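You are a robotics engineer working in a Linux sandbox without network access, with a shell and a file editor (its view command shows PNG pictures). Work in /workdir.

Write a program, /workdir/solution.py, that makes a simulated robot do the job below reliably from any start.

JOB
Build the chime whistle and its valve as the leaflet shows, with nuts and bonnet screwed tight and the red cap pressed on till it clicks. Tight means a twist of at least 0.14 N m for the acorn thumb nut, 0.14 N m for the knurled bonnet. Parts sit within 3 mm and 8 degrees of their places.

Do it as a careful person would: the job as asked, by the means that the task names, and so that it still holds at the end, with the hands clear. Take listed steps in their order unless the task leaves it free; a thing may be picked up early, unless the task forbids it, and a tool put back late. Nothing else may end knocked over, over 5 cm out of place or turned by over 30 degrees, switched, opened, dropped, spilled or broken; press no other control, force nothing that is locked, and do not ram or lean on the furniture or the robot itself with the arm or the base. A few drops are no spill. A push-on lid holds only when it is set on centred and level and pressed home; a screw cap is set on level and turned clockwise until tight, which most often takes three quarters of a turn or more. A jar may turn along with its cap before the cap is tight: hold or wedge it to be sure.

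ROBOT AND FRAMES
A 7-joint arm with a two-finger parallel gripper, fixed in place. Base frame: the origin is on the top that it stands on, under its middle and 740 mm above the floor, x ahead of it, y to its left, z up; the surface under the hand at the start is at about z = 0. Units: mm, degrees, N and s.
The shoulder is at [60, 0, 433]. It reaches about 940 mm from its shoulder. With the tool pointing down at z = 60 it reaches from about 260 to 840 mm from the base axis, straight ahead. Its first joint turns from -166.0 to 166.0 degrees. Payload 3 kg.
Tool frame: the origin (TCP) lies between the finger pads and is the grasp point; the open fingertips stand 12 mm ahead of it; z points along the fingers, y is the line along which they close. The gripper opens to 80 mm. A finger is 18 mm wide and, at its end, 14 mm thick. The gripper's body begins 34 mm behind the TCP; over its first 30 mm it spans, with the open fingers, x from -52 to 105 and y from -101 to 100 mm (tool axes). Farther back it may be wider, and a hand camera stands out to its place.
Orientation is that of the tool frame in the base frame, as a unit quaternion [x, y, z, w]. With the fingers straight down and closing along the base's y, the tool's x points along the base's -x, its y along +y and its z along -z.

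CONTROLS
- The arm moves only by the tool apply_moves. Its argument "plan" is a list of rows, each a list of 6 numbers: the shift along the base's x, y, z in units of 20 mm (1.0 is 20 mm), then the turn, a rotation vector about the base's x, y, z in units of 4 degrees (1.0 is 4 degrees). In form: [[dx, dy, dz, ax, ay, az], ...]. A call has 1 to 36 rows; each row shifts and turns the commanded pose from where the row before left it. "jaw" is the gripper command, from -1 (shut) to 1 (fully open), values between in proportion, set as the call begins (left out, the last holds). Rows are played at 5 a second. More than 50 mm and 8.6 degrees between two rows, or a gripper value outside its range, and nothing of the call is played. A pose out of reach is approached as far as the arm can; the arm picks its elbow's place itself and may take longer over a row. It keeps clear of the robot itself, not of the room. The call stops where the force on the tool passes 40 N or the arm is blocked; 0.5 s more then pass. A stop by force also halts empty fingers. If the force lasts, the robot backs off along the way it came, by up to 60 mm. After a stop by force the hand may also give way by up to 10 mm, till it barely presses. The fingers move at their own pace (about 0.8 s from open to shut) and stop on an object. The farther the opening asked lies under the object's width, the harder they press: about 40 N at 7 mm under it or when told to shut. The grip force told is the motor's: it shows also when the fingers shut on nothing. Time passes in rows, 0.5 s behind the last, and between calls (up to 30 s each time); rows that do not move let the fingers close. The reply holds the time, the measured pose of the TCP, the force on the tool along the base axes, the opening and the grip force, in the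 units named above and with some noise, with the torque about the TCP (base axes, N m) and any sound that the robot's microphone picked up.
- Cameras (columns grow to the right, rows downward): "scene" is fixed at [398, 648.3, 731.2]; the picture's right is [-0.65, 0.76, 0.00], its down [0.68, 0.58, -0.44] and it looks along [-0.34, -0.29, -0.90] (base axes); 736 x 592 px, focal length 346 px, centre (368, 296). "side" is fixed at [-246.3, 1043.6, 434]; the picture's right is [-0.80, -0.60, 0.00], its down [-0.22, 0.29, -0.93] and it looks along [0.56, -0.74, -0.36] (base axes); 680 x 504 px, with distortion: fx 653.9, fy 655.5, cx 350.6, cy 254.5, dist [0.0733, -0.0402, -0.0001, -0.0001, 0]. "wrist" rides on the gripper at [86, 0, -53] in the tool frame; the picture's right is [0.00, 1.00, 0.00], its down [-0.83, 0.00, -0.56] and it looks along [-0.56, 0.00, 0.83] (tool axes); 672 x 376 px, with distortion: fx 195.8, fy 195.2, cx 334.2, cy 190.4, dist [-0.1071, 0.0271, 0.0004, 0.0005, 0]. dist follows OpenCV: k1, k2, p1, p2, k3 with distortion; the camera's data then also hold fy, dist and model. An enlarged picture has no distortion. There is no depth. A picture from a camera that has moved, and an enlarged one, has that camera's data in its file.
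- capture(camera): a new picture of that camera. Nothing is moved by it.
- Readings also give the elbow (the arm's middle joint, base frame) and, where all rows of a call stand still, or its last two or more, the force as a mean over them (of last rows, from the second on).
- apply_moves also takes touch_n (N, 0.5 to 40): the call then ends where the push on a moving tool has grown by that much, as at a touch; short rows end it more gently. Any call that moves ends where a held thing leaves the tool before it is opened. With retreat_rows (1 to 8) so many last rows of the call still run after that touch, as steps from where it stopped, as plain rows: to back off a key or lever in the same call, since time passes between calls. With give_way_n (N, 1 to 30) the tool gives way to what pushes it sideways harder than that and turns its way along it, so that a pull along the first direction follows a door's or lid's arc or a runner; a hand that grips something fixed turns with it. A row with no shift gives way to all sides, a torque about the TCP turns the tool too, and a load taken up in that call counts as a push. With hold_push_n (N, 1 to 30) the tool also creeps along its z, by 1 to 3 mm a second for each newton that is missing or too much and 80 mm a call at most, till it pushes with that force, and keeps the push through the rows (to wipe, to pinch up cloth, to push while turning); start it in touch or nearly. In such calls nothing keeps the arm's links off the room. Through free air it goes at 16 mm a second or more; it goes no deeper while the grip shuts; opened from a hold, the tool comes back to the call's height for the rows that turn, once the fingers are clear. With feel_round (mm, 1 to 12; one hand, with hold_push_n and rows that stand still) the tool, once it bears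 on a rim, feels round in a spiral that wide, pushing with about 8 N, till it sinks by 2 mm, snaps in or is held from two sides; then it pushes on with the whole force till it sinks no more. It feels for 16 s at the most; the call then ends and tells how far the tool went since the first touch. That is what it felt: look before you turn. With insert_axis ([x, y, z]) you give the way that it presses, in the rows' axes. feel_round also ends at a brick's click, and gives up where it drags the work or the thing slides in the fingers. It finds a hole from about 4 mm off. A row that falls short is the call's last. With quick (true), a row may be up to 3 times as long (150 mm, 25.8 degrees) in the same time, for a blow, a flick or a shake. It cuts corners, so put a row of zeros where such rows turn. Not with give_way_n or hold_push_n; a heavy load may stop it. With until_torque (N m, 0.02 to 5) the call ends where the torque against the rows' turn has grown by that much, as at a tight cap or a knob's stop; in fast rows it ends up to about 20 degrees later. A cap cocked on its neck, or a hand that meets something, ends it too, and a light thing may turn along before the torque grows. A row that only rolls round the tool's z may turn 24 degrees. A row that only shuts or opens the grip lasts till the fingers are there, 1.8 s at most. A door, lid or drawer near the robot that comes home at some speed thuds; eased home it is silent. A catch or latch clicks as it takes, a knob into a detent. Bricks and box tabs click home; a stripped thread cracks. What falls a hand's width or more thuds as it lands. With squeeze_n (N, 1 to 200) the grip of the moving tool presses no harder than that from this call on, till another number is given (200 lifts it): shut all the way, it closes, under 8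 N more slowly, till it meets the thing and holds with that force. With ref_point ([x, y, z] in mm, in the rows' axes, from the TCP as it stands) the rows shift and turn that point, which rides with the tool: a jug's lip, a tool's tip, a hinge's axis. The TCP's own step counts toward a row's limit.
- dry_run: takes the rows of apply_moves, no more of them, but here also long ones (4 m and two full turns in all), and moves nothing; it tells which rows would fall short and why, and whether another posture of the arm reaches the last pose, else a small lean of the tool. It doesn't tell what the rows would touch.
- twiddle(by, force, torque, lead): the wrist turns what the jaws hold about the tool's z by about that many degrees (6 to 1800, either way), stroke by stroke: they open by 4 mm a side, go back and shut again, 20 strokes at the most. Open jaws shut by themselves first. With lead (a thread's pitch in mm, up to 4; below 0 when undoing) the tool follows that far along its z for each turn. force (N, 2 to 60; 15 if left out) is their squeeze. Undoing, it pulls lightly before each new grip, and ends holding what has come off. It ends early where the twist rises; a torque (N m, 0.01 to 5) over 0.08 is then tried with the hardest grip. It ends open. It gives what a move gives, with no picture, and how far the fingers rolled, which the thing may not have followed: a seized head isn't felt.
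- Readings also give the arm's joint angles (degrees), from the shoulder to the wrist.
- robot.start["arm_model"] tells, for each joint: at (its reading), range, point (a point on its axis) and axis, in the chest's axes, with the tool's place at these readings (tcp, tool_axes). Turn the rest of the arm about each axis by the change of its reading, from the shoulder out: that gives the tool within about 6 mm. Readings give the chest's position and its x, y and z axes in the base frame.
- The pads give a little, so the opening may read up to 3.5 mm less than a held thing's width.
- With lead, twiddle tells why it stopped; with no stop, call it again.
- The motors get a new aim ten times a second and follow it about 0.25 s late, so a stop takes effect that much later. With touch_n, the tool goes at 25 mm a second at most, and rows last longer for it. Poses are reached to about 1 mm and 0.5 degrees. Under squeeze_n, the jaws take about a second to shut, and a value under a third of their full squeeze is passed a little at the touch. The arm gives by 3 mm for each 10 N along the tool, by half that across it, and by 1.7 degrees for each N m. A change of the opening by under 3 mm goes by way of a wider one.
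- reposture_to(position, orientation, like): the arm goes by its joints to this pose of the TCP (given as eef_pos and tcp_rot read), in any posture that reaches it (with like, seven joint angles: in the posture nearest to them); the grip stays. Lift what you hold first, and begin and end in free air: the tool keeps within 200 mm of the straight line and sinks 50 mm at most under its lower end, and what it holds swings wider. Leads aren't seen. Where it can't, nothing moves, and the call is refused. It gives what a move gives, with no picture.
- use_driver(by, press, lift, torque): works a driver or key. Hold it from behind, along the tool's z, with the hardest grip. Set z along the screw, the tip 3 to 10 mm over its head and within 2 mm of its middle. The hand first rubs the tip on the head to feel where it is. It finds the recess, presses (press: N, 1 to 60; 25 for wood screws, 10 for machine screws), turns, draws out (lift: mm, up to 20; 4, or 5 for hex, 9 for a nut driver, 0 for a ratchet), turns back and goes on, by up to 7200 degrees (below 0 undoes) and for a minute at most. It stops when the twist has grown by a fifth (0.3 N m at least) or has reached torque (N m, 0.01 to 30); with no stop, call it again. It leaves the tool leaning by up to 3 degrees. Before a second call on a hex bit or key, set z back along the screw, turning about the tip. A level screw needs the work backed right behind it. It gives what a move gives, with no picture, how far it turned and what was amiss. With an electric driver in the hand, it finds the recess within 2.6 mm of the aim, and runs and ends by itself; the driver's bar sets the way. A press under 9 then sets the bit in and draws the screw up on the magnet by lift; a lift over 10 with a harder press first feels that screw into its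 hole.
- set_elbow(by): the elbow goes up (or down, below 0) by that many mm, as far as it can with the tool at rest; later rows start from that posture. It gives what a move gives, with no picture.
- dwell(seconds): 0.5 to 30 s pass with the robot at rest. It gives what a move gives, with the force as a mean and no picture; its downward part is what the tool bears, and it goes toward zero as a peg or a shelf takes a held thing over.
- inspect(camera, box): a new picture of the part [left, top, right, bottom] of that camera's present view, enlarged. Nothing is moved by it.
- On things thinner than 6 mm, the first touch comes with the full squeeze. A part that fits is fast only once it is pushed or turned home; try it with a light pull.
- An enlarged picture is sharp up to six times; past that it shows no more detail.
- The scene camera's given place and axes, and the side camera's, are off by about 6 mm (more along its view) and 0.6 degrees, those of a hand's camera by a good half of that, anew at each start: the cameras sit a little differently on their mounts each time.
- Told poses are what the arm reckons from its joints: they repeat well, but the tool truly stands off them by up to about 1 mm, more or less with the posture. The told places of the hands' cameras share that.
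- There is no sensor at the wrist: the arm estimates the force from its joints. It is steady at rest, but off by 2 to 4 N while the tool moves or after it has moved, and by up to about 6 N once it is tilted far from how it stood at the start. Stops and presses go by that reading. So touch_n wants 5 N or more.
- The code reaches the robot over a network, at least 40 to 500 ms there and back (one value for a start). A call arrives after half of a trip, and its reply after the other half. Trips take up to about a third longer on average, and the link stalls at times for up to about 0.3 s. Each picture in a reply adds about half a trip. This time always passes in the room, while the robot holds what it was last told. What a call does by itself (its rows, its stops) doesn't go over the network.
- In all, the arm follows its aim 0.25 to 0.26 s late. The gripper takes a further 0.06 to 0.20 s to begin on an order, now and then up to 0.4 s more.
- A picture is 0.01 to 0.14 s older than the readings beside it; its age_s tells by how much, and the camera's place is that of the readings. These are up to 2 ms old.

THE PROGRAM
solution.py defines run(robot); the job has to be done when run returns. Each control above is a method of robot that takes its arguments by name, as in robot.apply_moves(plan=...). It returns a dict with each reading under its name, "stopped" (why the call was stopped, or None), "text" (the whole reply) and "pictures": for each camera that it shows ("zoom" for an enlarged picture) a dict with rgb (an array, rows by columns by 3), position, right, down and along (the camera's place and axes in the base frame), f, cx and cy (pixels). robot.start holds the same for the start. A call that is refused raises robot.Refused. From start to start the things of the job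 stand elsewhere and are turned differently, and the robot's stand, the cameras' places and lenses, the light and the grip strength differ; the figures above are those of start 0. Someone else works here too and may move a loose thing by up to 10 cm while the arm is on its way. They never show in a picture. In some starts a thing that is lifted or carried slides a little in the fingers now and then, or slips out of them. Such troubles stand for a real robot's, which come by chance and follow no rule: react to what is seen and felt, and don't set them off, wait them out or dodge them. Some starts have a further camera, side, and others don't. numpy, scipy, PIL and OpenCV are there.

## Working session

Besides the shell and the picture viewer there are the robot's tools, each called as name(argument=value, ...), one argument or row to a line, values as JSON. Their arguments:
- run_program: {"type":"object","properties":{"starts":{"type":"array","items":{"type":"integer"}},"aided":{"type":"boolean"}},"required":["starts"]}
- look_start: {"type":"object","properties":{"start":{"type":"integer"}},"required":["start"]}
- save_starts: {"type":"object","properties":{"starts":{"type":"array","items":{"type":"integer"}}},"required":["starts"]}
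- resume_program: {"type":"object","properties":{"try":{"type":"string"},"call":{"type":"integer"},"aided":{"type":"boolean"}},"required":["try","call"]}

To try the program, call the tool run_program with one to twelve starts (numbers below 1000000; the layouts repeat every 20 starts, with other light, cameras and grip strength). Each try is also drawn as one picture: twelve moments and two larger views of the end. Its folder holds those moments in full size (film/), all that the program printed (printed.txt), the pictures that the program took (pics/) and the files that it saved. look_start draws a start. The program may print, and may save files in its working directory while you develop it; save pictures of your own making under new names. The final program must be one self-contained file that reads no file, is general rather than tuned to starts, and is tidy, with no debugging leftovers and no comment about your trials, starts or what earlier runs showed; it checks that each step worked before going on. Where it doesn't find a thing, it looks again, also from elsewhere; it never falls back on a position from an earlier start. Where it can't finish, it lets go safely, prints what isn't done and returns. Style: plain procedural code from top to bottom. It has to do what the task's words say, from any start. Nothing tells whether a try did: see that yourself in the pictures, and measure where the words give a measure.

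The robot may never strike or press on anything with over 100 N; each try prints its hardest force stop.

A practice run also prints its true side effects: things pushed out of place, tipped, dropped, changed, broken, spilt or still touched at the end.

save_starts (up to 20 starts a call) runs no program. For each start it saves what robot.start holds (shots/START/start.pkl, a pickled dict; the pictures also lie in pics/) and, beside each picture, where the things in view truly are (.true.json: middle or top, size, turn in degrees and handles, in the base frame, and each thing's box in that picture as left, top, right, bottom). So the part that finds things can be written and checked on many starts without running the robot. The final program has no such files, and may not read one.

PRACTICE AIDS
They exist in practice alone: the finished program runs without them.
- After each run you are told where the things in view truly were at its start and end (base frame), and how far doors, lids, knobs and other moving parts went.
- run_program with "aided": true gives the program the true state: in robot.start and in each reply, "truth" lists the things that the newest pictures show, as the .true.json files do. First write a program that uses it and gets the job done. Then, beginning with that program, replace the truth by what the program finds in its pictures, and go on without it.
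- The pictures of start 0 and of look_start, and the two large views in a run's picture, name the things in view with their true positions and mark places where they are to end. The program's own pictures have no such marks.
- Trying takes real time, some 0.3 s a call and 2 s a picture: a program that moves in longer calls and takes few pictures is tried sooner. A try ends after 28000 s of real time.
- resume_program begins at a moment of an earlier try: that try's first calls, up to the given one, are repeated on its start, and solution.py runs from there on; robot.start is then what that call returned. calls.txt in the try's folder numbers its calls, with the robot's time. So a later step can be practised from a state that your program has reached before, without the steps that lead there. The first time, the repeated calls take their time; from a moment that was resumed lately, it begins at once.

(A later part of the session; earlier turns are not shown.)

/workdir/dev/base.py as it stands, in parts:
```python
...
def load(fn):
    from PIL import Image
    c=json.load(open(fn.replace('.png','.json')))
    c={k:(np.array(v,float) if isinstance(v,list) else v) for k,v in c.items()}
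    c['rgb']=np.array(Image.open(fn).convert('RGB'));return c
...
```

run_program(
  starts=[21,31,20,12],
  aided=true,
)

```text
start 21: the program ran to its end; ended at 456 s after 250 calls; force stops 0; side effects: none; picture: runs/020_start21/film.png
truly, at the start (base frame, mm): whistle manifold middle [384.0, -93.0, 70.0], turned -134.0 degrees; small steam chamber middle [366.0, 6.0, 11.0], turned -121.0 degrees; small whistle spindle middle [390.0, -218.0, 29.0], turned 51.0 degrees; small whistle bell middle [665.0, 223.0, 23.0], turned 111.0 degrees; middle steam chamber middle [648.0, 280.0, 11.0], turned -55.0 degrees; middle whistle spindle middle [569.0, 282.0, 45.0], turned 75.0 degrees; middle whistle bell middle [500.0, 224.0, 39.0], turned 76.0 degrees; large steam chamber middle [572.0, 109.0, 21.0], turned -42.0 degrees; large whistle spindle middle [430.0, 202.0, 52.0], turned -8.0 degrees; large whistle bell middle [308.0, 55.0, 36.0], turned -158.0 degrees; valve spring middle [182.0, -13.0, 15.0], turned -84.0 degrees; valve plunger middle [204.0, -203.0, 32.0], turned -124.0 degrees; acorn thumb nut middle [152.0, -196.0, 23.0], turned 134.0 degrees; acorn thumb nut middle [451.0, -134.0, 13.0], turned -63.0 degrees; acorn thumb nut middle [263.0, -338.0, 23.0], turned -147.0 degrees; knurled bonnet middle [92.0, -455.0, 17.0], turned 42.0 degrees
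truly, at the end (base frame, mm): whistle manifold middle [384.0, -93.0, 70.0], turned -134.0 degrees; small steam chamber middle [448.0, -28.0, 42.0], turned -125.0 degrees; small whistle spindle middle [449.0, -28.0, 72.0], turned 91.0 degrees; small whistle bell middle [448.0, -28.0, 83.0], turned 104.0 degrees; middle steam chamber middle [648.0, 280.0, 11.0], turned -55.0 degrees; middle whistle spindle middle [569.0, 282.0, 45.0], turned 75.0 degrees; middle whistle bell middle [500.0, 224.0, 39.0], turned 76.0 degrees; large steam chamber middle [572.0, 109.0, 21.0], turned -42.0 degrees; large whistle spindle middle [430.0, 202.0, 52.0], turned -8.0 degrees; large whistle bell middle [308.0, 55.0, 36.0], turned -158.0 degrees; valve spring middle [182.0, -13.0, 15.0], turned -84.0 degrees; valve plunger middle [204.0, -203.0, 32.0], turned -124.0 degrees; acorn thumb nut middle [152.0, -196.0, 23.0], turned 134.0 degrees; acorn thumb nut middle [448.0, -27.0, 118.0], turned -69.0 degrees; acorn thumb nut middle [263.0, -338.0, 23.0], turned -147.0 degrees; knurled bonnet middle [92.0, -455.0, 17.0], turned 42.0 degrees
[207 371s] spring: a move fell short (None)
[215 387s] spring: a move fell short (None)
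[223 404s] spring: a move fell short (None)
[231 420s] spring: a move fell short (None)
[239 436s] spring: a move fell short (None)
[247 453s] spring: a move fell short (None)
[247 453s] Stopping: dev: too many tries. Not done: spring, plunger, bonnet, red cap.
[250 456s] end, real 875 cpu 109

start 31: the program ran to its end; ended at 443 s after 233 calls; force stops 0; side effects: none; picture: runs/020_start31/film.png
truly, at the start (base frame, mm): whistle manifold middle [358.0, -75.0, 70.0], turned -134.0 degrees; small steam chamber middle [565.0, 290.0, 21.0], turned 164.0 degrees; small whistle spindle middle [596.0, 95.0, 39.0], turned 142.0 degrees; small whistle bell middle [745.0, 9.0, 13.0], turned 34.0 degrees; middle steam chamber middle [528.0, 228.0, 21.0], turned -51.0 degrees; middle whistle spindle middle [716.0, 173.0, 35.0], turned -150.0 degrees; middle whistle bell middle [310.0, 25.0, 29.0], turned 7.0 degrees; large steam chamber middle [393.0, 184.0, 14.0], turned -70.0 degrees; large whistle spindle middle [405.0, 260.0, 12.0], turned 36.0 degrees; large whistle bell middle [633.0, 299.0, 18.0], turned 130.0 degrees; valve spring middle [206.0, -499.0, 15.0], turned -110.0 degrees; valve plunger middle [108.0, -437.0, 22.0], turned -111.0 degrees; acorn thumb nut middle [253.0, -57.0, 13.0], turned 161.0 degrees; acorn thumb nut middle [32.0, -283.0, 23.0], turned -131.0 degrees; acorn thumb nut middle [380.0, -221.0, 13.0], turned 28.0 degrees; knurled bonnet middle [218.0, -182.0, 17.0], turned 100.0 degrees
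truly, at the end (base frame, mm): whistle manifold middle [358.0, -75.0, 70.0], turned -134.0 degrees; small steam chamber middle [565.0, 290.0, 21.0], turned 164.0 degrees; small whistle spindle middle [596.0, 95.0, 39.0], turned 142.0 degrees; small whistle bell middle [745.0, 9.0, 13.0], turned 34.0 degrees; middle steam chamber middle [528.0, 228.0, 21.0], turned -51.0 degrees; middle whistle spindle middle [716.0, 173.0, 35.0], turned -150.0 degrees; middle whistle bell middle [310.0, 25.0, 29.0], turned 7.0 degrees; large steam chamber middle [339.0, -94.0, 43.0], turned -112.0 degrees; large whistle spindle middle [340.0, -94.0, 86.0], turned -49.0 degrees; large whistle bell middle [339.0, -93.0, 97.0], turned -109.0 degrees; valve spring middle [327.0, 148.0, 15.0], turned -50.0 degrees; valve plunger middle [108.0, -437.0, 22.0], turned -111.0 degrees; acorn thumb nut middle [251.0, 249.0, 13.0], turned -19.0 degrees; acorn thumb nut middle [149.0, -602.0, 13.0], turned -2.0 degrees; knurled bonnet middle [218.0, -182.0, 17.0], turned 100.0 degrees; red valve cap middle [275.0, -449.0, 8.0], turned -39.0 degrees
[211 411s] spring: the arm cannot go there (it found no way there; nothing moved)
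[211 411s] spring: the arm cannot go there (it found no way there; nothing moved)
[215 422s] spring: the arm cannot go there (it found no way there; nothing moved)
[215 422s] spring: the arm cannot go there (it found no way there; nothing moved)
[215 422s] spring: the arm cannot go there (it found no way there; nothing moved)
[217 429s] spring: the arm cannot go there (it found no way there; nothing moved)
[217 429s] Stopping: dev: too many tries. Not done: spring, plunger, bonnet, red cap.
[227 443s] end, real 829 cpu 145

start 20: the program ran to its end; ended at 315 s after 194 calls; force stops 0; side effects: cw nut large is still touched; picture: runs/020_start20/film.png
truly, at the start (base frame, mm): whistle manifold middle [354.0, 302.0, 70.0], turned -83.0 degrees; small steam chamber middle [125.0, 365.0, 11.0], turned 69.0 degrees; small whistle spindle middle [127.0, 622.0, 9.0], turned 82.0 degrees; small whistle bell middle [529.0, 566.0, 23.0], turned 33.0 degrees; middle steam chamber middle [265.0, 470.0, 11.0], turned 145.0 degrees; middle whistle spindle middle [269.0, 742.0, 35.0], turned 119.0 degrees; middle whistle bell middle [249.0, 362.0, 29.0], turned -115.0 degrees; large steam chamber middle [184.0, 554.0, 21.0], turned 106.0 degrees; large whistle spindle middle [467.0, 592.0, 52.0], turned 167.0 degrees; large whistle bell middle [215.0, 278.0, 36.0], turned -34.0 degrees; valve spring middle [238.0, 175.0, 15.0], turned 52.0 degrees; valve plunger middle [304.0, 153.0, 6.0], turned -159.0 degrees; acorn thumb nut middle [295.0, -64.0, 23.0], turned -150.0 degrees; acorn thumb nut middle [231.0, -138.0, 13.0], turned -129.0 degrees; acorn thumb nut middle [209.0, 36.0, 23.0], turned 102.0 degrees; knurled bonnet middle [377.0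, -113.0, 17.0], turned -97.0 degrees
truly, at the end (base frame, mm): whistle manifold middle [354.0, 302.0, 70.0], turned -83.0 degrees; small steam chamber middle [343.0, 393.0, 43.0], turned 42.0 degrees; small whistle spindle middle [343.0, 393.0, 73.0], turned -157.0 degrees; small whistle bell middle [343.0, 393.0, 84.0], turned 19.0 degrees; middle steam chamber middle [265.0, 470.0, 11.0], turned 145.0 degrees; middle whistle spindle middle [269.0, 742.0, 35.0], turned 119.0 degrees; middle whistle bell middle [249.0, 362.0, 29.0], turned -115.0 degrees; large steam chamber middle [184.0, 554.0, 21.0], turned 106.0 degrees; large whistle spindle middle [125.0, 426.0, 42.0], turned -165.0 degrees; large whistle bell middle [215.0, 278.0, 36.0], turned -34.0 degrees; valve spring middle [238.0, 175.0, 15.0], turned 52.0 degrees; valve plunger middle [525.0, -124.0, 6.0], turned 161.0 degrees; acorn thumb nut middle [295.0, -64.0, 23.0], turned -150.0 degrees; acorn thumb nut middle [231.0, -138.0, 13.0], turned -129.0 degrees; acorn thumb nut middle [165.0, 263.0, 217.0], turned 82.0 degrees; knurled bonnet middle [377.0, -113.0, 17.0], turned -97.0 degrees
[178 302s] nut on the small bell: the arm cannot go there (it found no way there; nothing moved)
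[178 302s] nut on the small bell: the arm cannot go there (it found no way there; nothing moved)
[178 302s] nut on the small bell: the arm cannot go there (it found no way there; nothing moved)
[178 302s] nut on the small bell: the arm cannot go there (it found no way there; nothing moved)
[178 302s] nut on the small bell: the arm cannot go there (it found no way there; nothing moved)
[178 302s] nut on the small bell: the arm cannot go there (it found no way there; nothing moved)
[178 302s] Stopping: dev: too many tries. Not done: nut on the small bell, nut on the middle bell, nut on the large bell, spring, plunger, bonnet, red cap.
[180 307s] While standing clear: the arm cannot go there (it found no way there; nothing moved)
[183 311s] While standing clear: the arm cannot go there (it found no way there; nothing moved)
[185 314s] While standing clear: the arm cannot go there (it found no way there; nothing moved)
[185 314s] end, real 584 cpu 80

start 12: the program ran to its end; ended at 788 s after 401 calls; force stops 3, the hardest at 44 N; side effects: none; picture: runs/020_start12/film.png
truly, at the start (base frame, mm): whistle manifold middle [424.0, 34.0, 70.0], turned 137.0 degrees; small steam chamber middle [779.0, 256.0, 11.0], turned 126.0 degrees; small whistle spindle middle [615.0, 187.0, 39.0], turned -26.0 degrees; small whistle bell middle [740.0, 341.0, 23.0], turned -130.0 degrees; middle steam chamber middle [617.0, 309.0, 21.0], turned 55.0 degrees; middle whistle spindle middle [653.0, 128.0, 45.0], turned -43.0 degrees; middle whistle bell middle [732.0, 217.0, 39.0], turned 148.0 degrees; large steam chamber middle [846.0, 147.0, 11.0], turned 128.0 degrees; large whistle spindle middle [769.0, 20.0, 42.0], turned 59.0 degrees;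 large whistle bell middle [431.0, 167.0, 36.0], turned -99.0 degrees; valve spring middle [523.0, -93.0, 15.0], turned 117.0 degrees; valve plunger middle [322.0, -313.0, 32.0], turned -44.0 degrees; acorn thumb nut middle [143.0, -285.0, 23.0], turned -137.0 degrees; acorn thumb nut middle [331.0, -392.0, 13.0], turned -30.0 degrees; acorn thumb nut middle [195.0, -376.0, 13.0], turned 1.0 degrees; knurled bonnet middle [374.0, -184.0, 27.0], turned 13.0 degrees
truly, at the end (base frame, mm): whistle manifold middle [424.0, 34.0, 70.0], turned 137.0 degrees; small steam chamber middle [779.0, 256.0, 11.0], turned 126.0 degrees; small whistle spindle middle [615.0, 187.0, 39.0], turned -26.0 degrees; small whistle bell middle [740.0, 341.0, 23.0], turned -130.0 degrees; middle steam chamber middle [450.0, 10.0, 42.0], turned 21.0 degrees; middle whistle spindle middle [450.0, 9.0, 79.0], turned -82.0 degrees; middle whistle bell middle [450.0, 9.0, 90.0], turned 120.0 degrees; large steam chamber middle [846.0, 147.0, 11.0], turned 128.0 degrees; large whistle spindle middle [769.0, 20.0, 42.0], turned 59.0 degrees; large whistle bell middle [431.0, 167.0, 36.0], turned -99.0 degrees; valve spring middle [357.0, 97.0, 59.0], turned 68.0 degrees; valve plunger middle [357.0, 97.0, 88.0], turned 25.0 degrees; acorn thumb nut middle [143.0, -285.0, 23.0], turned -137.0 degrees; acorn thumb nut middle [450.0, 9.0, 131.0], turned 14.0 degrees; acorn thumb nut middle [195.0, -376.0, 13.0], turned 1.0 degrees; knurled bonnet middle [357.0, 97.0, 73.0], turned -125.0 degrees
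[77 146s] middle spindle: the middle spindle slipped out of the fingers
[113 207s] middle bell: the middle bell has shifted in the fingers
[114 208s] middle bell: the middle bell slipped out of the fingers
[212 438s] spring: the arm cannot go there (it found no way there; nothing moved)
[212 438s] spring: the arm cannot go there (it found no way there; nothing moved)
[212 438s] spring: the arm cannot go there (it found no way there; nothing moved)
[349 703s] red cap: the cap has not clicked
[358 718s] red cap: the cap has not clicked
[367 734s] red cap: the cap has not clicked
[376 749s] red cap: the cap has not clicked
[385 764s] red cap: the cap has not clicked
[395 782s] red cap: the cap has not clicked
[395 782s] Stopping: dev: too many tries. Not done: red cap.
[398 788s] end, real 1527 cpu 79
```

```bash
cd /workdir; echo == 21; awk '$1>=199 && $1<=209 || /^##/ && 0' runs/020_start21/trace.txt | cut -c1-260; grep -n -m3 -A1 "^207 " runs/020_start21/trace.txt | cut -c1-300; echo == 31; grep -B5 -m1 -A1 REFUSED runs/020_start31/trace.txt | cut -c1-260; echo == 20; grep -B5 -m1 REFUSED runs/020_start20/trace.txt | cut -c1-260; python3 - <<'E'
import pickle,glob,numpy as np
np.set_printoptions(precision=1,suppress=True)
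for r in (31,20,12):
    f=open(f'runs/020_start{r}/rec.pkl','rb');last=None
    while True:
        try: c,a,x=pickle.load(f)
        except EOFError: break
        if isinstance(x,str): print(r,np.array(last['joint angles']),np.array(last['eef_pos']),'->',np.array(a['like']),np.array(a['position']))
        elif 'eef_pos' in x: last=x
E
```

```text
== 21
199 apply_m plan=9x[  0.   0.   0.   0.   0. -60.] jaw=-1 squeeze_n=28 until_torque=0.33 -> tim=356.4 eef=[448.3, -27.2, 120.3] for=[-1.0, 0.9, -2.1] wri=[-0.19, -0.1, 0.02] ope=18.5 joi=[4.1, 20.1, -4.4, 154.7, 16.2, 5.5, -147.2]
200 apply_m plan=4x[ 0.  0.  0.  0.  0. 60.] jaw=-0.32 squeeze_n=200 -> tim=358.1 eef=[448.4, -27.2, 120.1] for=[0.8, -0.1, -1.4] wri=[0.04, 0.03, -0.04] ope=27.7 joi=[-7.0, 19.9, 1.6, 155.1, -5.7, 4.8, -190.9]
201 apply_m plan=2x[ 0.1  0.8 19.1  0.  -0.2  0.2] -> tim=359.1 eef=[448.1, -26.6, 139.3] for=[1.8, -0.5, -1.7] wri=[0.05, 0.01, -0.14] ope=27.7 joi=[-7.7, 15.8, 2.5, 156.2, -5.5, 7.8, -190.7]
202 apply_m plan=5x[-0.3  0.6 51.2  0.   0.   0. ] -> tim=360.8 eef=[447.7, -25.9, 190.3] for=[-0.6, -1.1, -0.1] wri=[0.09, -0.13, 0.01] ope=27.7 joi=[-10.4, 5.0, 6.1, 158.2, -2.0, 16.6, -193.2]
203 inspect box=[312, 160, 366, 215] ->
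204 repostu -> tim=365.8 eef=[245.1, -17.5, 203.0] for=[0.0, -1.2, -0.5] wri=[0.31, 0.03, -0.14] ope=27.7 joi=[-6.3, -12.2, 2.8, 172.6, -1.9, 51.4, -182.1]
205 apply_m plan=6x[ -40.4    3.8 -111.4    0.     0.    -0. ] jaw=-0.31 -> tim=369.5 eef=[204.0, -13.7, 92.1] for=[1.0, -1.4, 1.2] wri=[0.31, -0.04, -0.11] ope=27.7 joi=[-142.0, -22.6, 155.1, 171.3, 38.9, 25.4, -208.5]
206 inspect box=[301, 122, 373, 210] ->
207 apply_m plan=3x[-13.9   0.2 -47.1  -0.    0.   -0. ] -> tim=370.9 eef=[200.8, -13.5, 77.9] for=[0.0, -2.3, 1.4] wri=[0.44, -0.22, -0.23] ope=27.7 joi=[-150.8, -25.7, 163.6, 170.3, 39.4, 21.5, -209.1]
208 apply_m plan=2x[ 0.  0. 20.  0.  0.  0.] -> tim=372.0 eef=[200.5, -14.1, 97.7] for=[-0.6, -1.5, -1.6] wri=[0.32, -0.17, -0.33] ope=27.7 joi=[-142.7, -20.4, 154.6, 172.8, 35.7, 25.1, -206.2]
209 apply_m plan=6x[-0.3 -0.6 95.   0.   0.   0. ] -> tim=372.8 eef=[201.2, -13.1, 116.0] for=[0.5, -1.3, -0.3] wri=[0.37, -0.09, -0.18] ope=27.7 joi=[-119.8, -18.9, 134.6, 173.9, 40.2, 31.9, -209.0]
227:207 apply_m plan=3x[-13.9   0.2 -47.1  -0.    0.   -0. ] -> tim=370.9 eef=[200.8, -13.5, 77.9] for=[0.0, -2.3, 1.4] wri=[0.44, -0.22, -0.23] ope=27.7 joi=[-150.8, -25.7, 163.6, 170.3, 39.4, 21.5, -209.1]
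228-## spring: a move fell short (None)
== 31
207 apply_m plan=1x[0. 0. 0. 0. 0. 0.] jaw=-1.0 -> tim=405.6 eef=[206.4, -496.2, 27.2] for=[-0.5, -0.1, 1.7] wri=[0.0, -0.1, 0.01] ope=11.5 joi=[-72.9, 45.0, -0.4, 124.9, 1.7, 10.3, 15.3]
208 inspect box=[296, 217, 361, 310] ->
209 apply_m plan=3x[ 0.  0. 65.  0.  0.  0.] -> tim=406.9 eef=[206.2, -496.3, 92.7] for=[-0.9, 1.2, 0.4] wri=[-0.1, -0.21, 0.03] ope=11.5 joi=[-72.3, 34.4, -1.0, 129.9, 2.1, 15.9, 15.1]
210 apply_m plan=4x[ -0.1   0.  115.2   0.    0.    0. ] -> tim=408.7 eef=[206.4, -496.2, 207.1] for=[-0.5, 0.8, -0.5] wri=[-0.04, -0.11, -0.03] ope=11.5 joi=[-72.4, 17.2, -1.1, 133.8, 0.7, 29.3, 16.1]
211 repostu -> tim=411.3 eef=[343.1, -417.3, 231.7] for=[0.4, 1.3, 2.8] wri=[-0.04, 0.01, 0.03] ope=11.5 joi=[-84.5, 14.6, 36.0, 141.5, 78.0, 0.1, 1.5]
REFUSED reposture_to it found no way there; nothing moved
## spring: the arm cannot go there (it found no way there; nothing moved)
== 20
174 apply_m plan=6x[  0.   0. -16.   0.   0.   0.] touch_n=10 -> tim=297.8 eef=[210.7, 36.2, 26.2] for=[-1.4, 0.5, -0.8] wri=[-0.16, 0.06, -0.02] ope=27.9 joi=[-7.8, 41.7, 1.8, 154.4, -132.3, 7.6, -68.1]
175 apply_m plan=1x[0. 0. 0. 0. 0. 0.] jaw=-1.0 -> tim=298.8 eef=[210.7, 36.2, 26.1] for=[-0.9, 1.0, -0.9] wri=[-0.22, 0.08, -0.04] ope=18.9 joi=[-7.8, 41.8, 1.8, 154.4, -132.3, 7.6, -68.1]
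176 inspect box=[298, 221, 370, 313] ->
177 apply_m plan=3x[ 0.  0. 65.  0.  0.  0.] -> tim=300.5 eef=[210.6, 36.3, 91.1] for=[-1.3, 1.0, -1.4] wri=[0.05, -0.15, 0.38] ope=18.9 joi=[13.2, 27.2, -17.6, 163.1, -121.0, -4.7, -77.6]
178 apply_m plan=4x[ -0.3   0.  105.3   0.    0.    0. ] -> tim=302.3 eef=[210.2, 36.3, 195.8] for=[-1.3, 0.6, -1.2] wri=[0.08, 0.1, 0.0] ope=18.9 joi=[76.1, 15.7, -71.2, 162.7, -151.9, -27.1, -37.5]
REFUSED reposture_to it found no way there; nothing moved
31 [-84.5  14.6  36.  141.5  78.    0.1   1.5] [ 343.1 -417.3  231.7] -> [-101.2   12.6   77.9  149.2  155.1  -30.3  -12.8] [ 292.9 -140.1  237.2]
31 [-84.5  14.6  36.  141.5  78.    0.1   1.5] [ 343.1 -417.3  231.7] -> [-72.7  14.2  49.1 149.2 153.  -23.8 -85.5] [ 292.5 -140.2  197.2]
31 [  1.4  -5.2 -20.4 147.1 -76.1  17.6  29.6] [ 537.6 -138.8  328.5] -> [  10.4   14.1  -49.   149.2 -153.   -23.6   31.4] [ 293.  -140.5  197.2]
31 [  1.4  -5.2 -20.4 147.1 -76.1  17.6  29.6] [ 537.6 -138.8  328.5] -> [  21.7   18.1  -63.2  151.1 -140.8  -26.   107.5] [ 292.6 -140.6  197.2]
31 [  1.4  -5.2 -20.4 147.1 -76.1  17.6  29.6] [ 537.6 -138.8  328.5] -> [  10.4   14.1  -49.   149.2 -153.   -23.6   31.4] [ 293.  -140.5  197.2]
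31 [-47.    7.3  24.6 149.1  74.1  -9.4   5.4] [ 443.2 -274.7  255. ] -> [-72.5  14.   49.  149.3 153.1 -23.5 -10.4] [ 292.9 -140.1  197.2]
20 [  76.1   15.7  -71.2  162.7 -151.9  -27.1  -37.5] [210.2  36.3 195.8] -> [  65.3   17.3  -35.9  147.1  -74.9    7.1 -106.2] [433.9 238.9 175.6]
20 [  76.1   15.7  -71.2  162.7 -151.9  -27.1  -37.5] [210.2  36.3 195.8] -> [ 60.8  15.3 -31.7 155.2 -75.8 -10.6 -23.5] [344.9 263.5 171.1]
20 [  76.1   15.7  -71.2  162.7 -151.9  -27.1  -37.5] [210.2  36.3 195.8] -> [  65.8   17.2  -35.7  147.4  -79.4    6.6 -116.8] [423.7 242.1 173.5]
20 [  76.1   15.7  -71.2  162.7 -151.9  -27.1  -37.5] [210.2  36.3 195.8] -> [ 65.   17.  -36.2 147.8 -70.3   6.  -95.6] [435.1 237.8 177.2]
20 [  76.1   15.7  -71.2  162.7 -151.9  -27.1  -37.5] [210.2  36.3 195.8] -> [ 63.8  16.4 -35.2 149.3 -66.4   3.3 -84.4] [426.1 241.8 177. ]
20 [  76.1   15.7  -71.2  162.7 -151.9  -27.1  -37.5] [210.2  36.3 195.8] -> [ 63.   -4.7 -35.6 153.8 -76.   16.4 -39.2] [436.6 232.7 273. ]
20 [  92.8   13.1  -86.3  162.5 -158.2  -30.6  -29.8] [209.7  36.4 217.6] -> [  92.8   14.7  -41.9  158.6  -78.6   -4.9 -102.8] [229.6 309.1 158.8]
20 [ 73.2  16.6 -29.3 163.1 -91.5 -18.6 -37.7] [166.2 262.6 151.3] -> [ 59.7  21.   22.3 163.7 -23.8  -8.1 -45.8] [ 26.5 349.6 126.1]
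20 [  98.9    7.2  -49.4  152.9 -139.9  -25.    18.2] [167.3 262.4 220.1] -> [102.   11.8 -28.7 154.1 -73.4  -2.7 -88.9] [104.8 405.4 185.5]
12 [ 19.4  18.7  -6.9 147.2  72.3 -12.3 -21.2] [516.2 -32.2 191.5] -> [ 34.2  13.5   0.  145.4 147.7 -22.8 -68. ] [355.3  96.8 197.1]
12 [ 19.4  18.7  -6.9 147.2  72.3 -12.3 -21.2] [516.2 -32.2 191.5] -> [  -2.2   -4.1   19.8  165.    17.2   29.7 -160.7] [356.1  95.8 197.1]
12 [ 19.4  18.7  -6.9 147.2  72.3 -12.3 -21.2] [516.2 -32.2 191.5] -> [  -4.3   -6.    25.9  169.1   46.6   20.1 -125.4] [355.5  95.5 197.1]
```

```bash
cd /workdir && cat /tmp/mm1.txt | head -60; awk '/^## plunger: done/{f=1} f' runs/020_start12/trace.txt | sed 's/ joi=.*//' | cut -c1-230 | head -90
```

```text
== 0
   [seat] small spindle [ 0.02 -0.04] -0.0 0.2 lean 88 turned None
  247s cpu 182 p65 small bell: the small bell is not in sight
   [seat] small bell [-0.32  0.17] 0.0 0.0 lean 45 turned None
  325s cpu 264 p84 large bell: the large bell is not where it was
  338s cpu 335 p88 large bell: the large bell is not where it was
  353s cpu 363 p91 large bell: the large bell is not where it was
  363s cpu 391 p94 large bell: the large bell is not where it was
  375s cpu 419 p97 large bell: the large bell is not where it was
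  385s cpu 447 p100 large bell: the large bell is not where it was
  398s cpu 475 p103 large bell: the large bell is not where it was
   [seat] large bell [-0.29 -0.25] -0.0 0.0 lean 10 turned None
   [seat] nut on the small bell [ 0.51 -0.18] -1.9 0.0 lean -12 turned 110.00000000000001
   [seat] nut on the large bell [-0.3   0.69] -1.9 0.0 lean -12 turned 200.0
   [seat] spring [ 0.04 -0.06] 8.0 0.0 lean -12 turned None
  795s cpu 551 p141 plunger: the plunger cannot be taken
  798s cpu 556 p141 plunger: the plunger cannot be taken
  798s cpu 562 p141 plunger: the plunger cannot be taken
  798s cpu 567 p141 plunger: the plunger cannot be taken
  798s cpu 574 p141 plunger: the plunger cannot be taken
  798s cpu 579 p141 plunger: the plunger cannot be taken
  798s cpu 586 p141 plunger: the plunger cannot be taken
  798s cpu 591 p141 plunger: the plunger cannot be taken
  798s cpu 597 p141 plunger: the plunger cannot be taken
  798s cpu 603 p141 plunger: the plunger cannot be taken
  798s cpu 609 p141 plunger: the plunger cannot be taken
  798s cpu 615 p141 plunger: the plunger cannot be taken
  798s cpu 621 p141 plunger: the plunger cannot be taken
  798s cpu 626 p141 plunger: the plunger cannot be taken
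  798s cpu 632 p141 plunger: the plunger cannot be taken
  798s cpu 637 p141 plunger: the plunger cannot be taken
END [0.0, 0, 0, 0] 13 sim 803 cpu 658 pics 141 calls 405 {'mall bell': 2017, 'ddle bell': 2153, 'arge bell': 2015}
== 2
  261s cpu  66 p73 small bell: the small bell is not in sight
   [down] small bell [499.66 349.9   13.68] 90
   [seat] small bell [ 0.35 -0.67] 0.2 0.1 lean -64 turned None
   [down] middle bell [550.19 400.19  16.39] 90
   [seat] middle bell [0.05 0.15] -0.3 0.0 lean 64 turned None
  427s cpu 105 p105 large bell: the large bell is not where it was
  439s cpu 108 p108 large bell: the large bell is not where it was
  449s cpu 112 p111 large bell: the large bell is not where it was
  464s cpu 115 p114 large bell: the large bell is not where it was
  474s cpu 119 p117 large bell: the large bell is not where it was
  485s cpu 122 p120 large bell: the large bell is not where it was
  495s cpu 126 p123 large bell: the large bell is not where it was
  507s cpu 129 p126 large bell: the large bell is not where it was
  517s cpu 133 p129 large bell: the large bell is not where it was
  529s cpu 136 p133 large bell: the large bell is not where it was
  542s cpu 140 p137 large bell: the large bell is not where it was
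  555s cpu 144 p140 large bell: the large bell is not where it was
  566s cpu 150 p143 large bell: the large bell is not where it was
  582s cpu 156 p146 large bell: the large bell is not where it was
  597s cpu 161 p149 large bell: the large bell is not where it was
  607s cpu 168 p153 large bell: the large bell is not where it was
  617s cpu 173 p156 large bell: the large bell is not where it was
  629s cpu 179 p159 large bell: the large bell is not where it was
  639s cpu 184 p162 large bell: the large bell is not where it was
  651s cpu 188 p165 large bell: the large bell is not where it was
  651s cpu 188 p165 Stopping: the large bell could not be fitted. Not done: large bell, nut on the small bell, nut on the middle bell, nut on the large bell, spring, plunger, bonnet, red cap.
END [2.0, 0, 0, 0] 8 sim 656 cpu 188 pics 165 calls 362 {}
## plunger: done
253 apply_m plan=2x[-0.2 -0.1 51.   0.   0.   0. ] -> tim=507.9 eef=[356.4, 95.9, 191.9] for=[0.1, 0.6, -0.2] wri=[-0.08, 0.06, -0.12] ope=14.3
254 repostu -> tim=511.2 eef=[376.4, -187.6, 192.1] for=[0.2, 0.7, -0.3] wri=[0.03, 0.12, -0.05] ope=14.3
255 apply_m plan=5x[  0.  -0. -92.  -0.  -0.   0.] jaw=0.05 -> tim=513.2 eef=[376.0, -188.0, 99.9] for=[0.8, 0.6, -0.5] wri=[-0.05, 0.16, 0.18] ope=42.5
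256 inspect box=[294, 148, 377, 236] ->
257 apply_m plan=3x[ -2.5   3.6 -49.   -0.   -0.    0. ] -> tim=515.6 eef=[374.4, -184.4, 50.5] for=[-0.9, -0.3, 0.4] wri=[0.03, -0.04, 0.12] ope=42.5
258 apply_m plan=6x[  0.   0. -16.   0.   0.   0.] touch_n=10 -> tim=517.8 eef=[374.0, -184.4, 34.7] for=[0.2, -0.1, 1.0] wri=[0.02, 0.02, 0.16] ope=42.5
259 apply_m plan=1x[0. 0. 0. 0. 0. 0.] jaw=-1.0 -> tim=519.6 eef=[374.0, -184.4, 34.8] for=[0.9, 0.0, 1.4] wri=[-0.02, 0.05, 0.13] ope=25.8
260 inspect box=[290, 212, 379, 323] ->
261 apply_m plan=3x[ 0.  0. 65.  0.  0.  0.] -> tim=522.1 eef=[373.1, -184.0, 100.4] for=[2.0, 0.7, -1.9] wri=[-0.05, 0.2, -0.15] ope=25.8
262 apply_m plan=2x[-0.5  0.3 40.4  0.   0.   0. ] -> tim=523.8 eef=[373.1, -184.2, 140.2] for=[-0.7, 0.8, -1.6] wri=[-0.11, -0.04, -0.15] ope=25.8
263 repostu -> tim=529.0 eef=[355.5, 95.9, 196.3] for=[0.7, 0.4, -0.8] wri=[-0.02, 0.07, 0.04] ope=25.8
264 apply_m plan=3x[-0.  0.  0.  0. -0.  0.] -> tim=530.6 eef=[355.6, 95.9, 197.1] for=[0.3, -0.2, -1.5] wri=[0.07, 0.05, 0.01] ope=25.8
265 inspect box=[279, 0, 644, 188] ->
266 apply_m plan=4x[  0.   0. -40.   0.   0.   0.] -> tim=533.4 eef=[355.6, 96.3, 156.4] for=[1.5, -0.3, -1.0] wri=[-0.06, 0.26, -0.01] ope=25.8
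267 inspect box=[285, 211, 378, 323] ->
268 inspect box=[313, 183, 354, 230] ->
269 apply_m plan=1x[ 1.7 -0.9 -0.4  0.   0.   0. ] -> tim=536.4 eef=[357.5, 94.7, 156.2] for=[1.4, 0.0, -0.9] wri=[-0.08, 0.29, -0.04] ope=25.8
270 apply_m plan=5x[  0.    0.  -41.6   0.    0.    0. ] -> tim=538.3 eef=[357.6, 94.8, 114.7] for=[1.0, 0.5, -1.1] wri=[-0.02, 0.22, 0.16] ope=25.8
271 apply_m plan=3x[  0.   0. -11.   0.   0.   0.] touch_n=12 -> tim=539.9 eef=[357.8, 94.8, 103.9] for=[1.5, -0.6, 0.0] wri=[0.02, 0.16, 0.14] ope=25.8
272 apply_m plan=6x[ -1.7   1.  -21.7   0.    0.    0. ] touch_n=12 -> tim=542.2 eef=[355.7, 96.5, 84.2] for=[0.6, 0.4, 0.5] wri=[-0.09, 0.03, 0.16] ope=25.5
    TEXT stopped in row 6: the force on the tool changed by as much as was asked; the commanded pose now lies on the row's line, as far along as the tool got
273 apply_m plan=1x[-0.3  0.8 -1.1  0.  -0.   0.2] -> tim=543.3 eef=[355.7, 96.5, 84.2] for=[1.0, -2.9, 3.4] wri=[-0.14, 0.07, 0.15] ope=25.5
274 apply_m plan=5x[ -0.2   0.3   0.   -0.    0.1 -40. ] -> tim=545.3 eef=[355.7, 96.9, 84.1] for=[0.6, -2.9, 2.8] wri=[-0.06, 0.17, 0.09] ope=25.5
275 apply_m plan=1x[0. 0. 0. 0. 0. 0.] jaw=-0.15 -> tim=547.3 eef=[355.7, 96.8, 84.0] for=[0.3, 0.2, -0.6] wri=[-0.08, 0.13, 0.1] ope=33.7
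276 apply_m plan=3x[ 0.2 -0.  21.  -0.1  0.   0.5] -> tim=548.9 eef=[355.4, 97.7, 104.4] for=[1.3, 1.3, -0.1] wri=[-0.14, 0.26, -0.19] ope=33.7
277 apply_m plan=4x[-0.3  0.9 38.4  0.   0.   0. ] -> tim=550.7 eef=[355.3, 98.8, 142.8] for=[0.4, 0.2, 0.6] wri=[-0.05, 0.07, -0.05] ope=33.7
278 inspect box=[303, 158, 371, 234] ->
279 repostu -> tim=556.6 eef=[356.5, 96.1, 133.4] for=[0.4, 1.6, 0.2] wri=[-0.18, 0.03, 0.01] ope=33.7
280 apply_m plan=3x[ 0.  0.  0.  0. -0.  0.] jaw=-0.03 -> tim=558.3 eef=[356.4, 96.0, 133.4] for=[0.1, 0.7, 0.6] wri=[-0.02, 0.06, 0.01] ope=38.8
281 inspect box=[124, 90, 391, 342] ->
282 apply_m plan=1x[  0.4  -0.5 -22.    0.    0.    0. ] jaw=-0.18 -> tim=561.1 eef=[355.9, 95.9, 111.7] for=[0.5, 0.8, 0.4] wri=[0.0, 0.1, 0.08] ope=32.6
283 apply_m plan=7x[  0.   0. -28.   0.   0.   0.] touch_n=10 -> tim=563.4 eef=[355.9, 96.0, 82.9] for=[0.1, 0.0, 0.4] wri=[0.03, 0.1, 0.01] ope=32.6
284 apply_m plan=6x[   0.     0.    -0.3    0.     0.  -110. ] jaw=-1 squeeze_n=24 until_torque=0.2 -> tim=566.8 eef=[356.2, 97.2, 82.6] for=[-1.9, 2.7, 1.2] wri=[-0.01, 0.0, 0.12] ope=25.5
285 apply_m plan=6x[  0.    0.    0.3   0.    0.  110. ] jaw=-0.18 squeeze_n=200 -> tim=569.1 eef=[356.6, 95.8, 83.9] for=[0.9, 0.0, 0.2] wri=[-0.02, 0.22, -0.08] ope=32.6
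286 apply_m plan=6x[   0.     0.    -0.3    0.     0.  -110. ] jaw=-1 squeeze_n=24 until_torque=0.2 -> tim=571.7 eef=[356.1, 96.5, 83.7] for=[-1.2, 2.9, 4.7] wri=[-0.08, 0.13, 0.01] ope=25.8
287 apply_m plan=6x[  0.    0.    0.3   0.    0.  110. ] jaw=-0.18 squeeze_n=200 -> tim=574.4 eef=[356.6, 95.9, 82.8] for=[0.7, 0.2, 1.3] wri=[-0.01, 0.16, -0.03] ope=32.6
288 apply_m plan=6x[   0.     0.    -0.3    0.     0.  -110. ] jaw=-1 squeeze_n=24 until_torque=0.2 -> tim=577.0 eef=[356.2, 96.7, 82.7] for=[-2.8, 5.2, 0.8] wri=[-0.07, -0.06, 0.09] ope=25.8
289 apply_m plan=6x[  0.    0.    0.3   0.    0.  110. ] jaw=-0.18 squeeze_n=200 -> tim=579.8 eef=[356.2, 96.0, 83.0] for=[0.7, -0.1, 0.0] wri=[-0.02, 0.18, 0.01] ope=32.6
290 apply_m plan=6x[   0.     0.    -0.3    0.     0.  -110. ] jaw=-1 squeeze_n=24 until_torque=0.2 -> tim=582.3 eef=[356.4, 96.8, 82.6] for=[-1.5, 4.3, 1.3] wri=[-0.03, 0.08, -0.01] ope=25.5
291 apply_m plan=6x[  0.    0.    0.3   0.    0.  110. ] jaw=-0.18 squeeze_n=200 -> tim=585.3 eef=[356.1, 95.9, 82.8] for=[0.1, 0.1, 0.5] wri=[-0.01, 0.0, -0.03] ope=33.7
292 apply_m plan=6x[   0.     0.    -0.3    0.     0.  -110. ] jaw=-1 squeeze_n=24 until_torque=0.2 -> tim=587.9 eef=[356.2, 96.7, 82.8] for=[-1.9, 4.5, 1.6] wri=[-0.12, 0.1, -0.02] ope=25.8
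293 apply_m plan=6x[  0.    0.    0.3   0.    0.  110. ] jaw=-0.18 squeeze_n=200 -> tim=590.7 eef=[356.4, 96.0, 82.8] for=[1.3, 0.7, -0.4] wri=[-0.2, 0.21, -0.08] ope=32.6
294 apply_m plan=6x[   0.     0.    -0.3    0.     0.  -110. ] jaw=-1 squeeze_n=24 until_torque=0.2 -> tim=593.2 eef=[356.3, 96.4, 83.6] for=[-2.7, 3.6, 4.0] wri=[0.14, -0.04, -0.14] ope=25.2
295 apply_m plan=6x[  0.    0.    0.3   0.    0.  110. ] jaw=-0.18 squeeze_n=200 -> tim=596.4 eef=[356.5, 95.6, 82.8] for=[-0.1, 0.5, 0.1] wri=[0.04, 0.04, -0.06] ope=33.0
296 apply_m plan=6x[   0.     0.    -0.3    0.     0.  -110. ] jaw=-1 squeeze_n=24 until_torque=0.2 -> tim=599.4 eef=[356.3, 96.6, 82.6] for=[-0.7, 3.6, 0.5] wri=[-0.08, 0.15, 0.02] ope=25.5
297 apply_m plan=6x[  0.    0.    0.3   0.    0.  110. ] jaw=-0.18 squeeze_n=200 -> tim=601.7 eef=[356.4, 95.5, 83.2] for=[0.5, 0.8, -0.1] wri=[-0.04, 0.09, -0.02] ope=32.6
298 apply_m plan=6x[   0.     0.    -0.3    0.     0.  -110. ] jaw=-1 squeeze_n=24 until_torque=0.2 -> tim=604.3 eef=[356.1, 96.7, 83.2] for=[-2.4, 3.5, 0.6] wri=[0.09, -0.01, -0.02] ope=25.5
299 apply_m plan=6x[  0.    0.    0.3   0.    0.  110. ] jaw=-0.18 squeeze_n=200 -> tim=606.6 eef=[356.6, 96.3, 83.4] for=[0.5, 0.4, 0.8] wri=[-0.08, 0.19, -0.03] ope=32.6
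300 apply_m plan=6x[   0.     0.    -0.3    0.     0.  -110. ] jaw=-1 squeeze_n=24 until_torque=0.2 -> tim=609.2 eef=[356.1, 96.2, 83.1] for=[-0.9, 0.5, 0.2] wri=[-0.07, 0.1, -0.06] ope=25.2
301 apply_m plan=6x[  0.    0.    0.3   0.    0.  110. ] jaw=-0.18 squeeze_n=200 -> tim=611.5 eef=[356.7, 96.0, 82.9] for=[0.4, -0.4, -0.3] wri=[-0.04, 0.11, 0.01] ope=33.0
302 apply_m plan=6x[   0.     0.    -0.3    0.     0.  -110. ] jaw=-1 squeeze_n=24 until_torque=0.2 -> tim=614.5 eef=[356.3, 96.6, 82.8] for=[-1.3, 3.6, 0.9] wri=[-0.06, -0.12, 0.12] ope=25.5
303 apply_m plan=6x[  0.    0.    0.3   0.    0.  110. ] jaw=-0.18 squeeze_n=200 -> tim=616.9 eef=[356.2, 95.8, 83.1] for=[0.5, 0.1, -0.2] wri=[-0.05, 0.14, 0.03] ope=32.6
304 apply_m plan=6x[   0.     0.    -0.3    0.     0.  -110. ] jaw=-1 squeeze_n=24 until_torque=0.2 -> tim=619.8 eef=[356.5, 96.9, 82.8] for=[-0.7, 4.0, 0.4] wri=[-0.01, 0.16, -0.01] ope=25.5
305 apply_m plan=6x[  0.    0.    0.3   0.    0.  110. ] jaw=-0.18 squeeze_n=200 -> tim=622.6 eef=[356.5, 96.4, 82.8] for=[-0.1, 1.3, 0.2] wri=[-0.13, 0.05, 0.05] ope=32.6
306 apply_m plan=6x[   0.     0.    -0.3    0.     0.  -110. ] jaw=-1 squeeze_n=24 until_torque=0.2 -> tim=625.2 eef=[356.5, 96.9, 82.4] for=[-2.2, 4.2, -0.1] wri=[0.02, 0.02, 0.03] ope=25.2
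307 apply_m plan=6x[  0.    0.    0.3   0.    0.  110. ] jaw=-0.18 squeeze_n=200 -> tim=627.9 eef=[356.1, 95.7, 83.2] for=[1.0, 0.6, 0.3] wri=[-0.02, 0.21, 0.09] ope=33.3
308 apply_m plan=6x[   0.     0.    -0.3    0.     0.  -110. ] jaw=-1 squeeze_n=24 until_torque=0.2 -> tim=630.6 eef=[357.0, 95.6, 83.3] for=[1.2, -2.1, 2.1] wri=[-0.05, 0.22, 0.04] ope=25.5
    TEXT stopped in row 6: the torque grew by the amount asked; the commanded pose is now the measured one
309 apply_m plan=5x[ 0.   0.   0.   0.   0.  88.1] jaw=-0.18 squeeze_n=200 -> tim=632.7 eef=[356.2, 96.5, 83.1] for=[1.5, 1.0, 1.1] wri=[-0.07, 0.28, -0.05] ope=32.6
310 apply_m plan=9x[  0.   0.   0.   0.   0. -60.] jaw=-1 squeeze_n=24 until_torque=0.2 -> tim=634.7 eef=[356.4, 96.6, 83.0] for=[0.6, 2.2, 1.4] wri=[-0.18, 0.08, 0.03] ope=25.5
    TEXT stopped in row 4: the torque grew by the amount asked; the commanded pose is now the measured one
311 apply_m plan=2x[0.  0.  0.  0.  0.  5.1] jaw=-0.18 squeeze_n=200 -> tim=636.3 eef=[356.2, 96.8, 82.9] for=[-0.1, 0.8, 1.1] wri=[-0.18, 0.04, 0.08] ope=33.3
312 apply_m plan=9x[  0.   0.   0.   0.   0. -60.] jaw=-1 squeeze_n=24 until_torque=0.33 -> tim=640.6 eef=[356.3, 97.0, 83.1] for=[-0.2, 1.1, 0.3] wri=[-0.14, 0.1, 0.19] ope=25.8
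313 apply_m plan=4x[ 0.  0.  0.  0.  0. 60.] jaw=-0.18 squeeze_n=200 -> tim=642.8 eef=[356.7, 97.0, 83.6] for=[0.0, 0.2, 1.1] wri=[-0.01, 0.04, -0.04] ope=32.6
314 apply_m plan=3x[ 0.1  1.2 20.1 -0.3  0.3  0.7] -> tim=644.4 eef=[356.1, 97.7, 102.7] for=[1.1, -0.7, 0.8] wri=[0.04, 0.16, -0.1] ope=32.6
315 apply_m plan=6x[-0.6  0.7 87.7  0.   0.   0. ] -> tim=646.5 eef=[355.5, 98.5, 190.8] for=[1.1, 0.3, 0.4] wri=[0.03, 0.23, 0.05] ope=32.6
316 inspect box=[305, 139, 356, 196] ->
## bonnet: done
317 repostu -> tim=653.6 eef=[290.5, -149.9, 130.6] for=[0.6, 0.7, 0.7] wri=[0.09, 0.27, 0.03] ope=32.6
318 apply_m plan=4x[ -0.   0. -40.  -0.   0.  -0.] jaw=-0.05 -> tim=655.4 eef=[290.5, -149.8, 91.2] for=[1.7, 0.7, 0.6] wri=[-0.04, 0.23, 0.09] ope=37.7
319 inspect box=[299, 156, 372, 224] ->
320 apply_m plan=3x[ -1.7   3.6 -49.   -0.    0.   -0. ] -> tim=658.3 eef=[289.0, -146.3, 41.8] for=[-0.2, 0.2, 0.1] wri=[0.0, 0.03, 0.15] ope=37.7
321 apply_m plan=6x[  0.   0. -16.   0.   0.   0.] touch_n=10 -> tim=660.5 eef=[289.0, -146.3, 26.3] for=[0.4, 1.0, 0.5] wri=[0.02, 0.15, 0.06] ope=37.7
322 apply_m plan=1x[0. 0. 0. 0. 0. 0.] jaw=-1.0 -> tim=662.0 eef=[289.0, -146.3, 26.3] for=[0.3, 1.0, 0.5] wri=[0.02, 0.11, 0.07] ope=20.7
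323 inspect box=[297, 226, 371, 299] ->
324 apply_m plan=3x[ 0.  0. 65.  0.  0.  0.] -> tim=664.5 eef=[288.4, -146.1, 90.7] for=[1.0, 0.4, 0.5] wri=[-0.13, 0.19, 0.07] ope=20.7
325 apply_m plan=2x[-0.7  0.4 39.7  0.   0.   0. ] -> tim=666.3 eef=[287.7, -145.8, 131.0] for=[0.5, 1.6, -0.1] wri=[-0.05, 0.17, -0.08] ope=20.7
326 repostu -> tim=668.8 eef=[356.6, 96.5, 186.4] for=[1.1, 1.3, 0.3] wri=[-0.18, 0.12, 0.11] ope=20.7
327 apply_m plan=3x[ 0. -0.  0.  0. -0. -0.] -> tim=670.4 eef=[356.4, 96.2, 186.2] for=[1.0, 1.1, 0.2] wri=[-0.15, 0.1, 0.1] ope=20.7
328 inspect box=[190, 83, 386, 277] ->
329 apply_m plan=4x[  0.    0.  -41.5   0.    0.    0. ] -> tim=673.3 eef=[356.0, 96.0, 144.3] for=[0.3, -0.1, 0.9] wri=[-0.06, 0.14, 0.16] ope=20.7
330 inspect box=[294, 226, 371, 299] ->
331 inspect box=[311, 196, 355, 242] ->
332 apply_m plan=1x[ 2.9  0.4 -0.5  0.   0.   0. ] -> tim=676.3 eef=[359.3, 96.1, 144.2] for=[0.4, 0.2, 0.2] wri=[-0.14, 0.11, 0.1] ope=20.7
333 apply_m plan=3x[  0.    0.  -17.5   0.    0.    0. ] -> tim=677.8 eef=[359.1, 96.3, 126.7] for=[0.9, 0.1, 0.5] wri=[0.06, 0.16, 0.12] ope=20.7
334 apply_m plan=4x[  0.    0.  -13.5   0.    0.    0. ] touch_n=12 -> tim=679.5 eef=[359.6, 96.7, 123.6] for=[1.0, 0.8, -0.4] wri=[-0.01, 0.21, 0.07] ope=20.7
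    TEXT stopped in row 3: the force on the tool changed by as much as was asked; the commanded pose now lies on the row's line, as far along as the tool got
335 apply_m plan=3x[0.7 0.6 3.2 0.  0.  0. ] -> tim=681.0 eef=[360.2, 97.1, 126.3] for=[0.7, -0.1, 0.3] wri=[0.07, 0.12, 0.05] ope=20.7
336 apply_m plan=4x[  0.    0.  -13.5   0.    0.    0. ] touch_n=12 -> tim=682.9 eef=[362.0, 97.8, 118.6] for=[0.7, 0.5, 1.9] wri=[-0.01, 0.02, 0.03] ope=20.7
```

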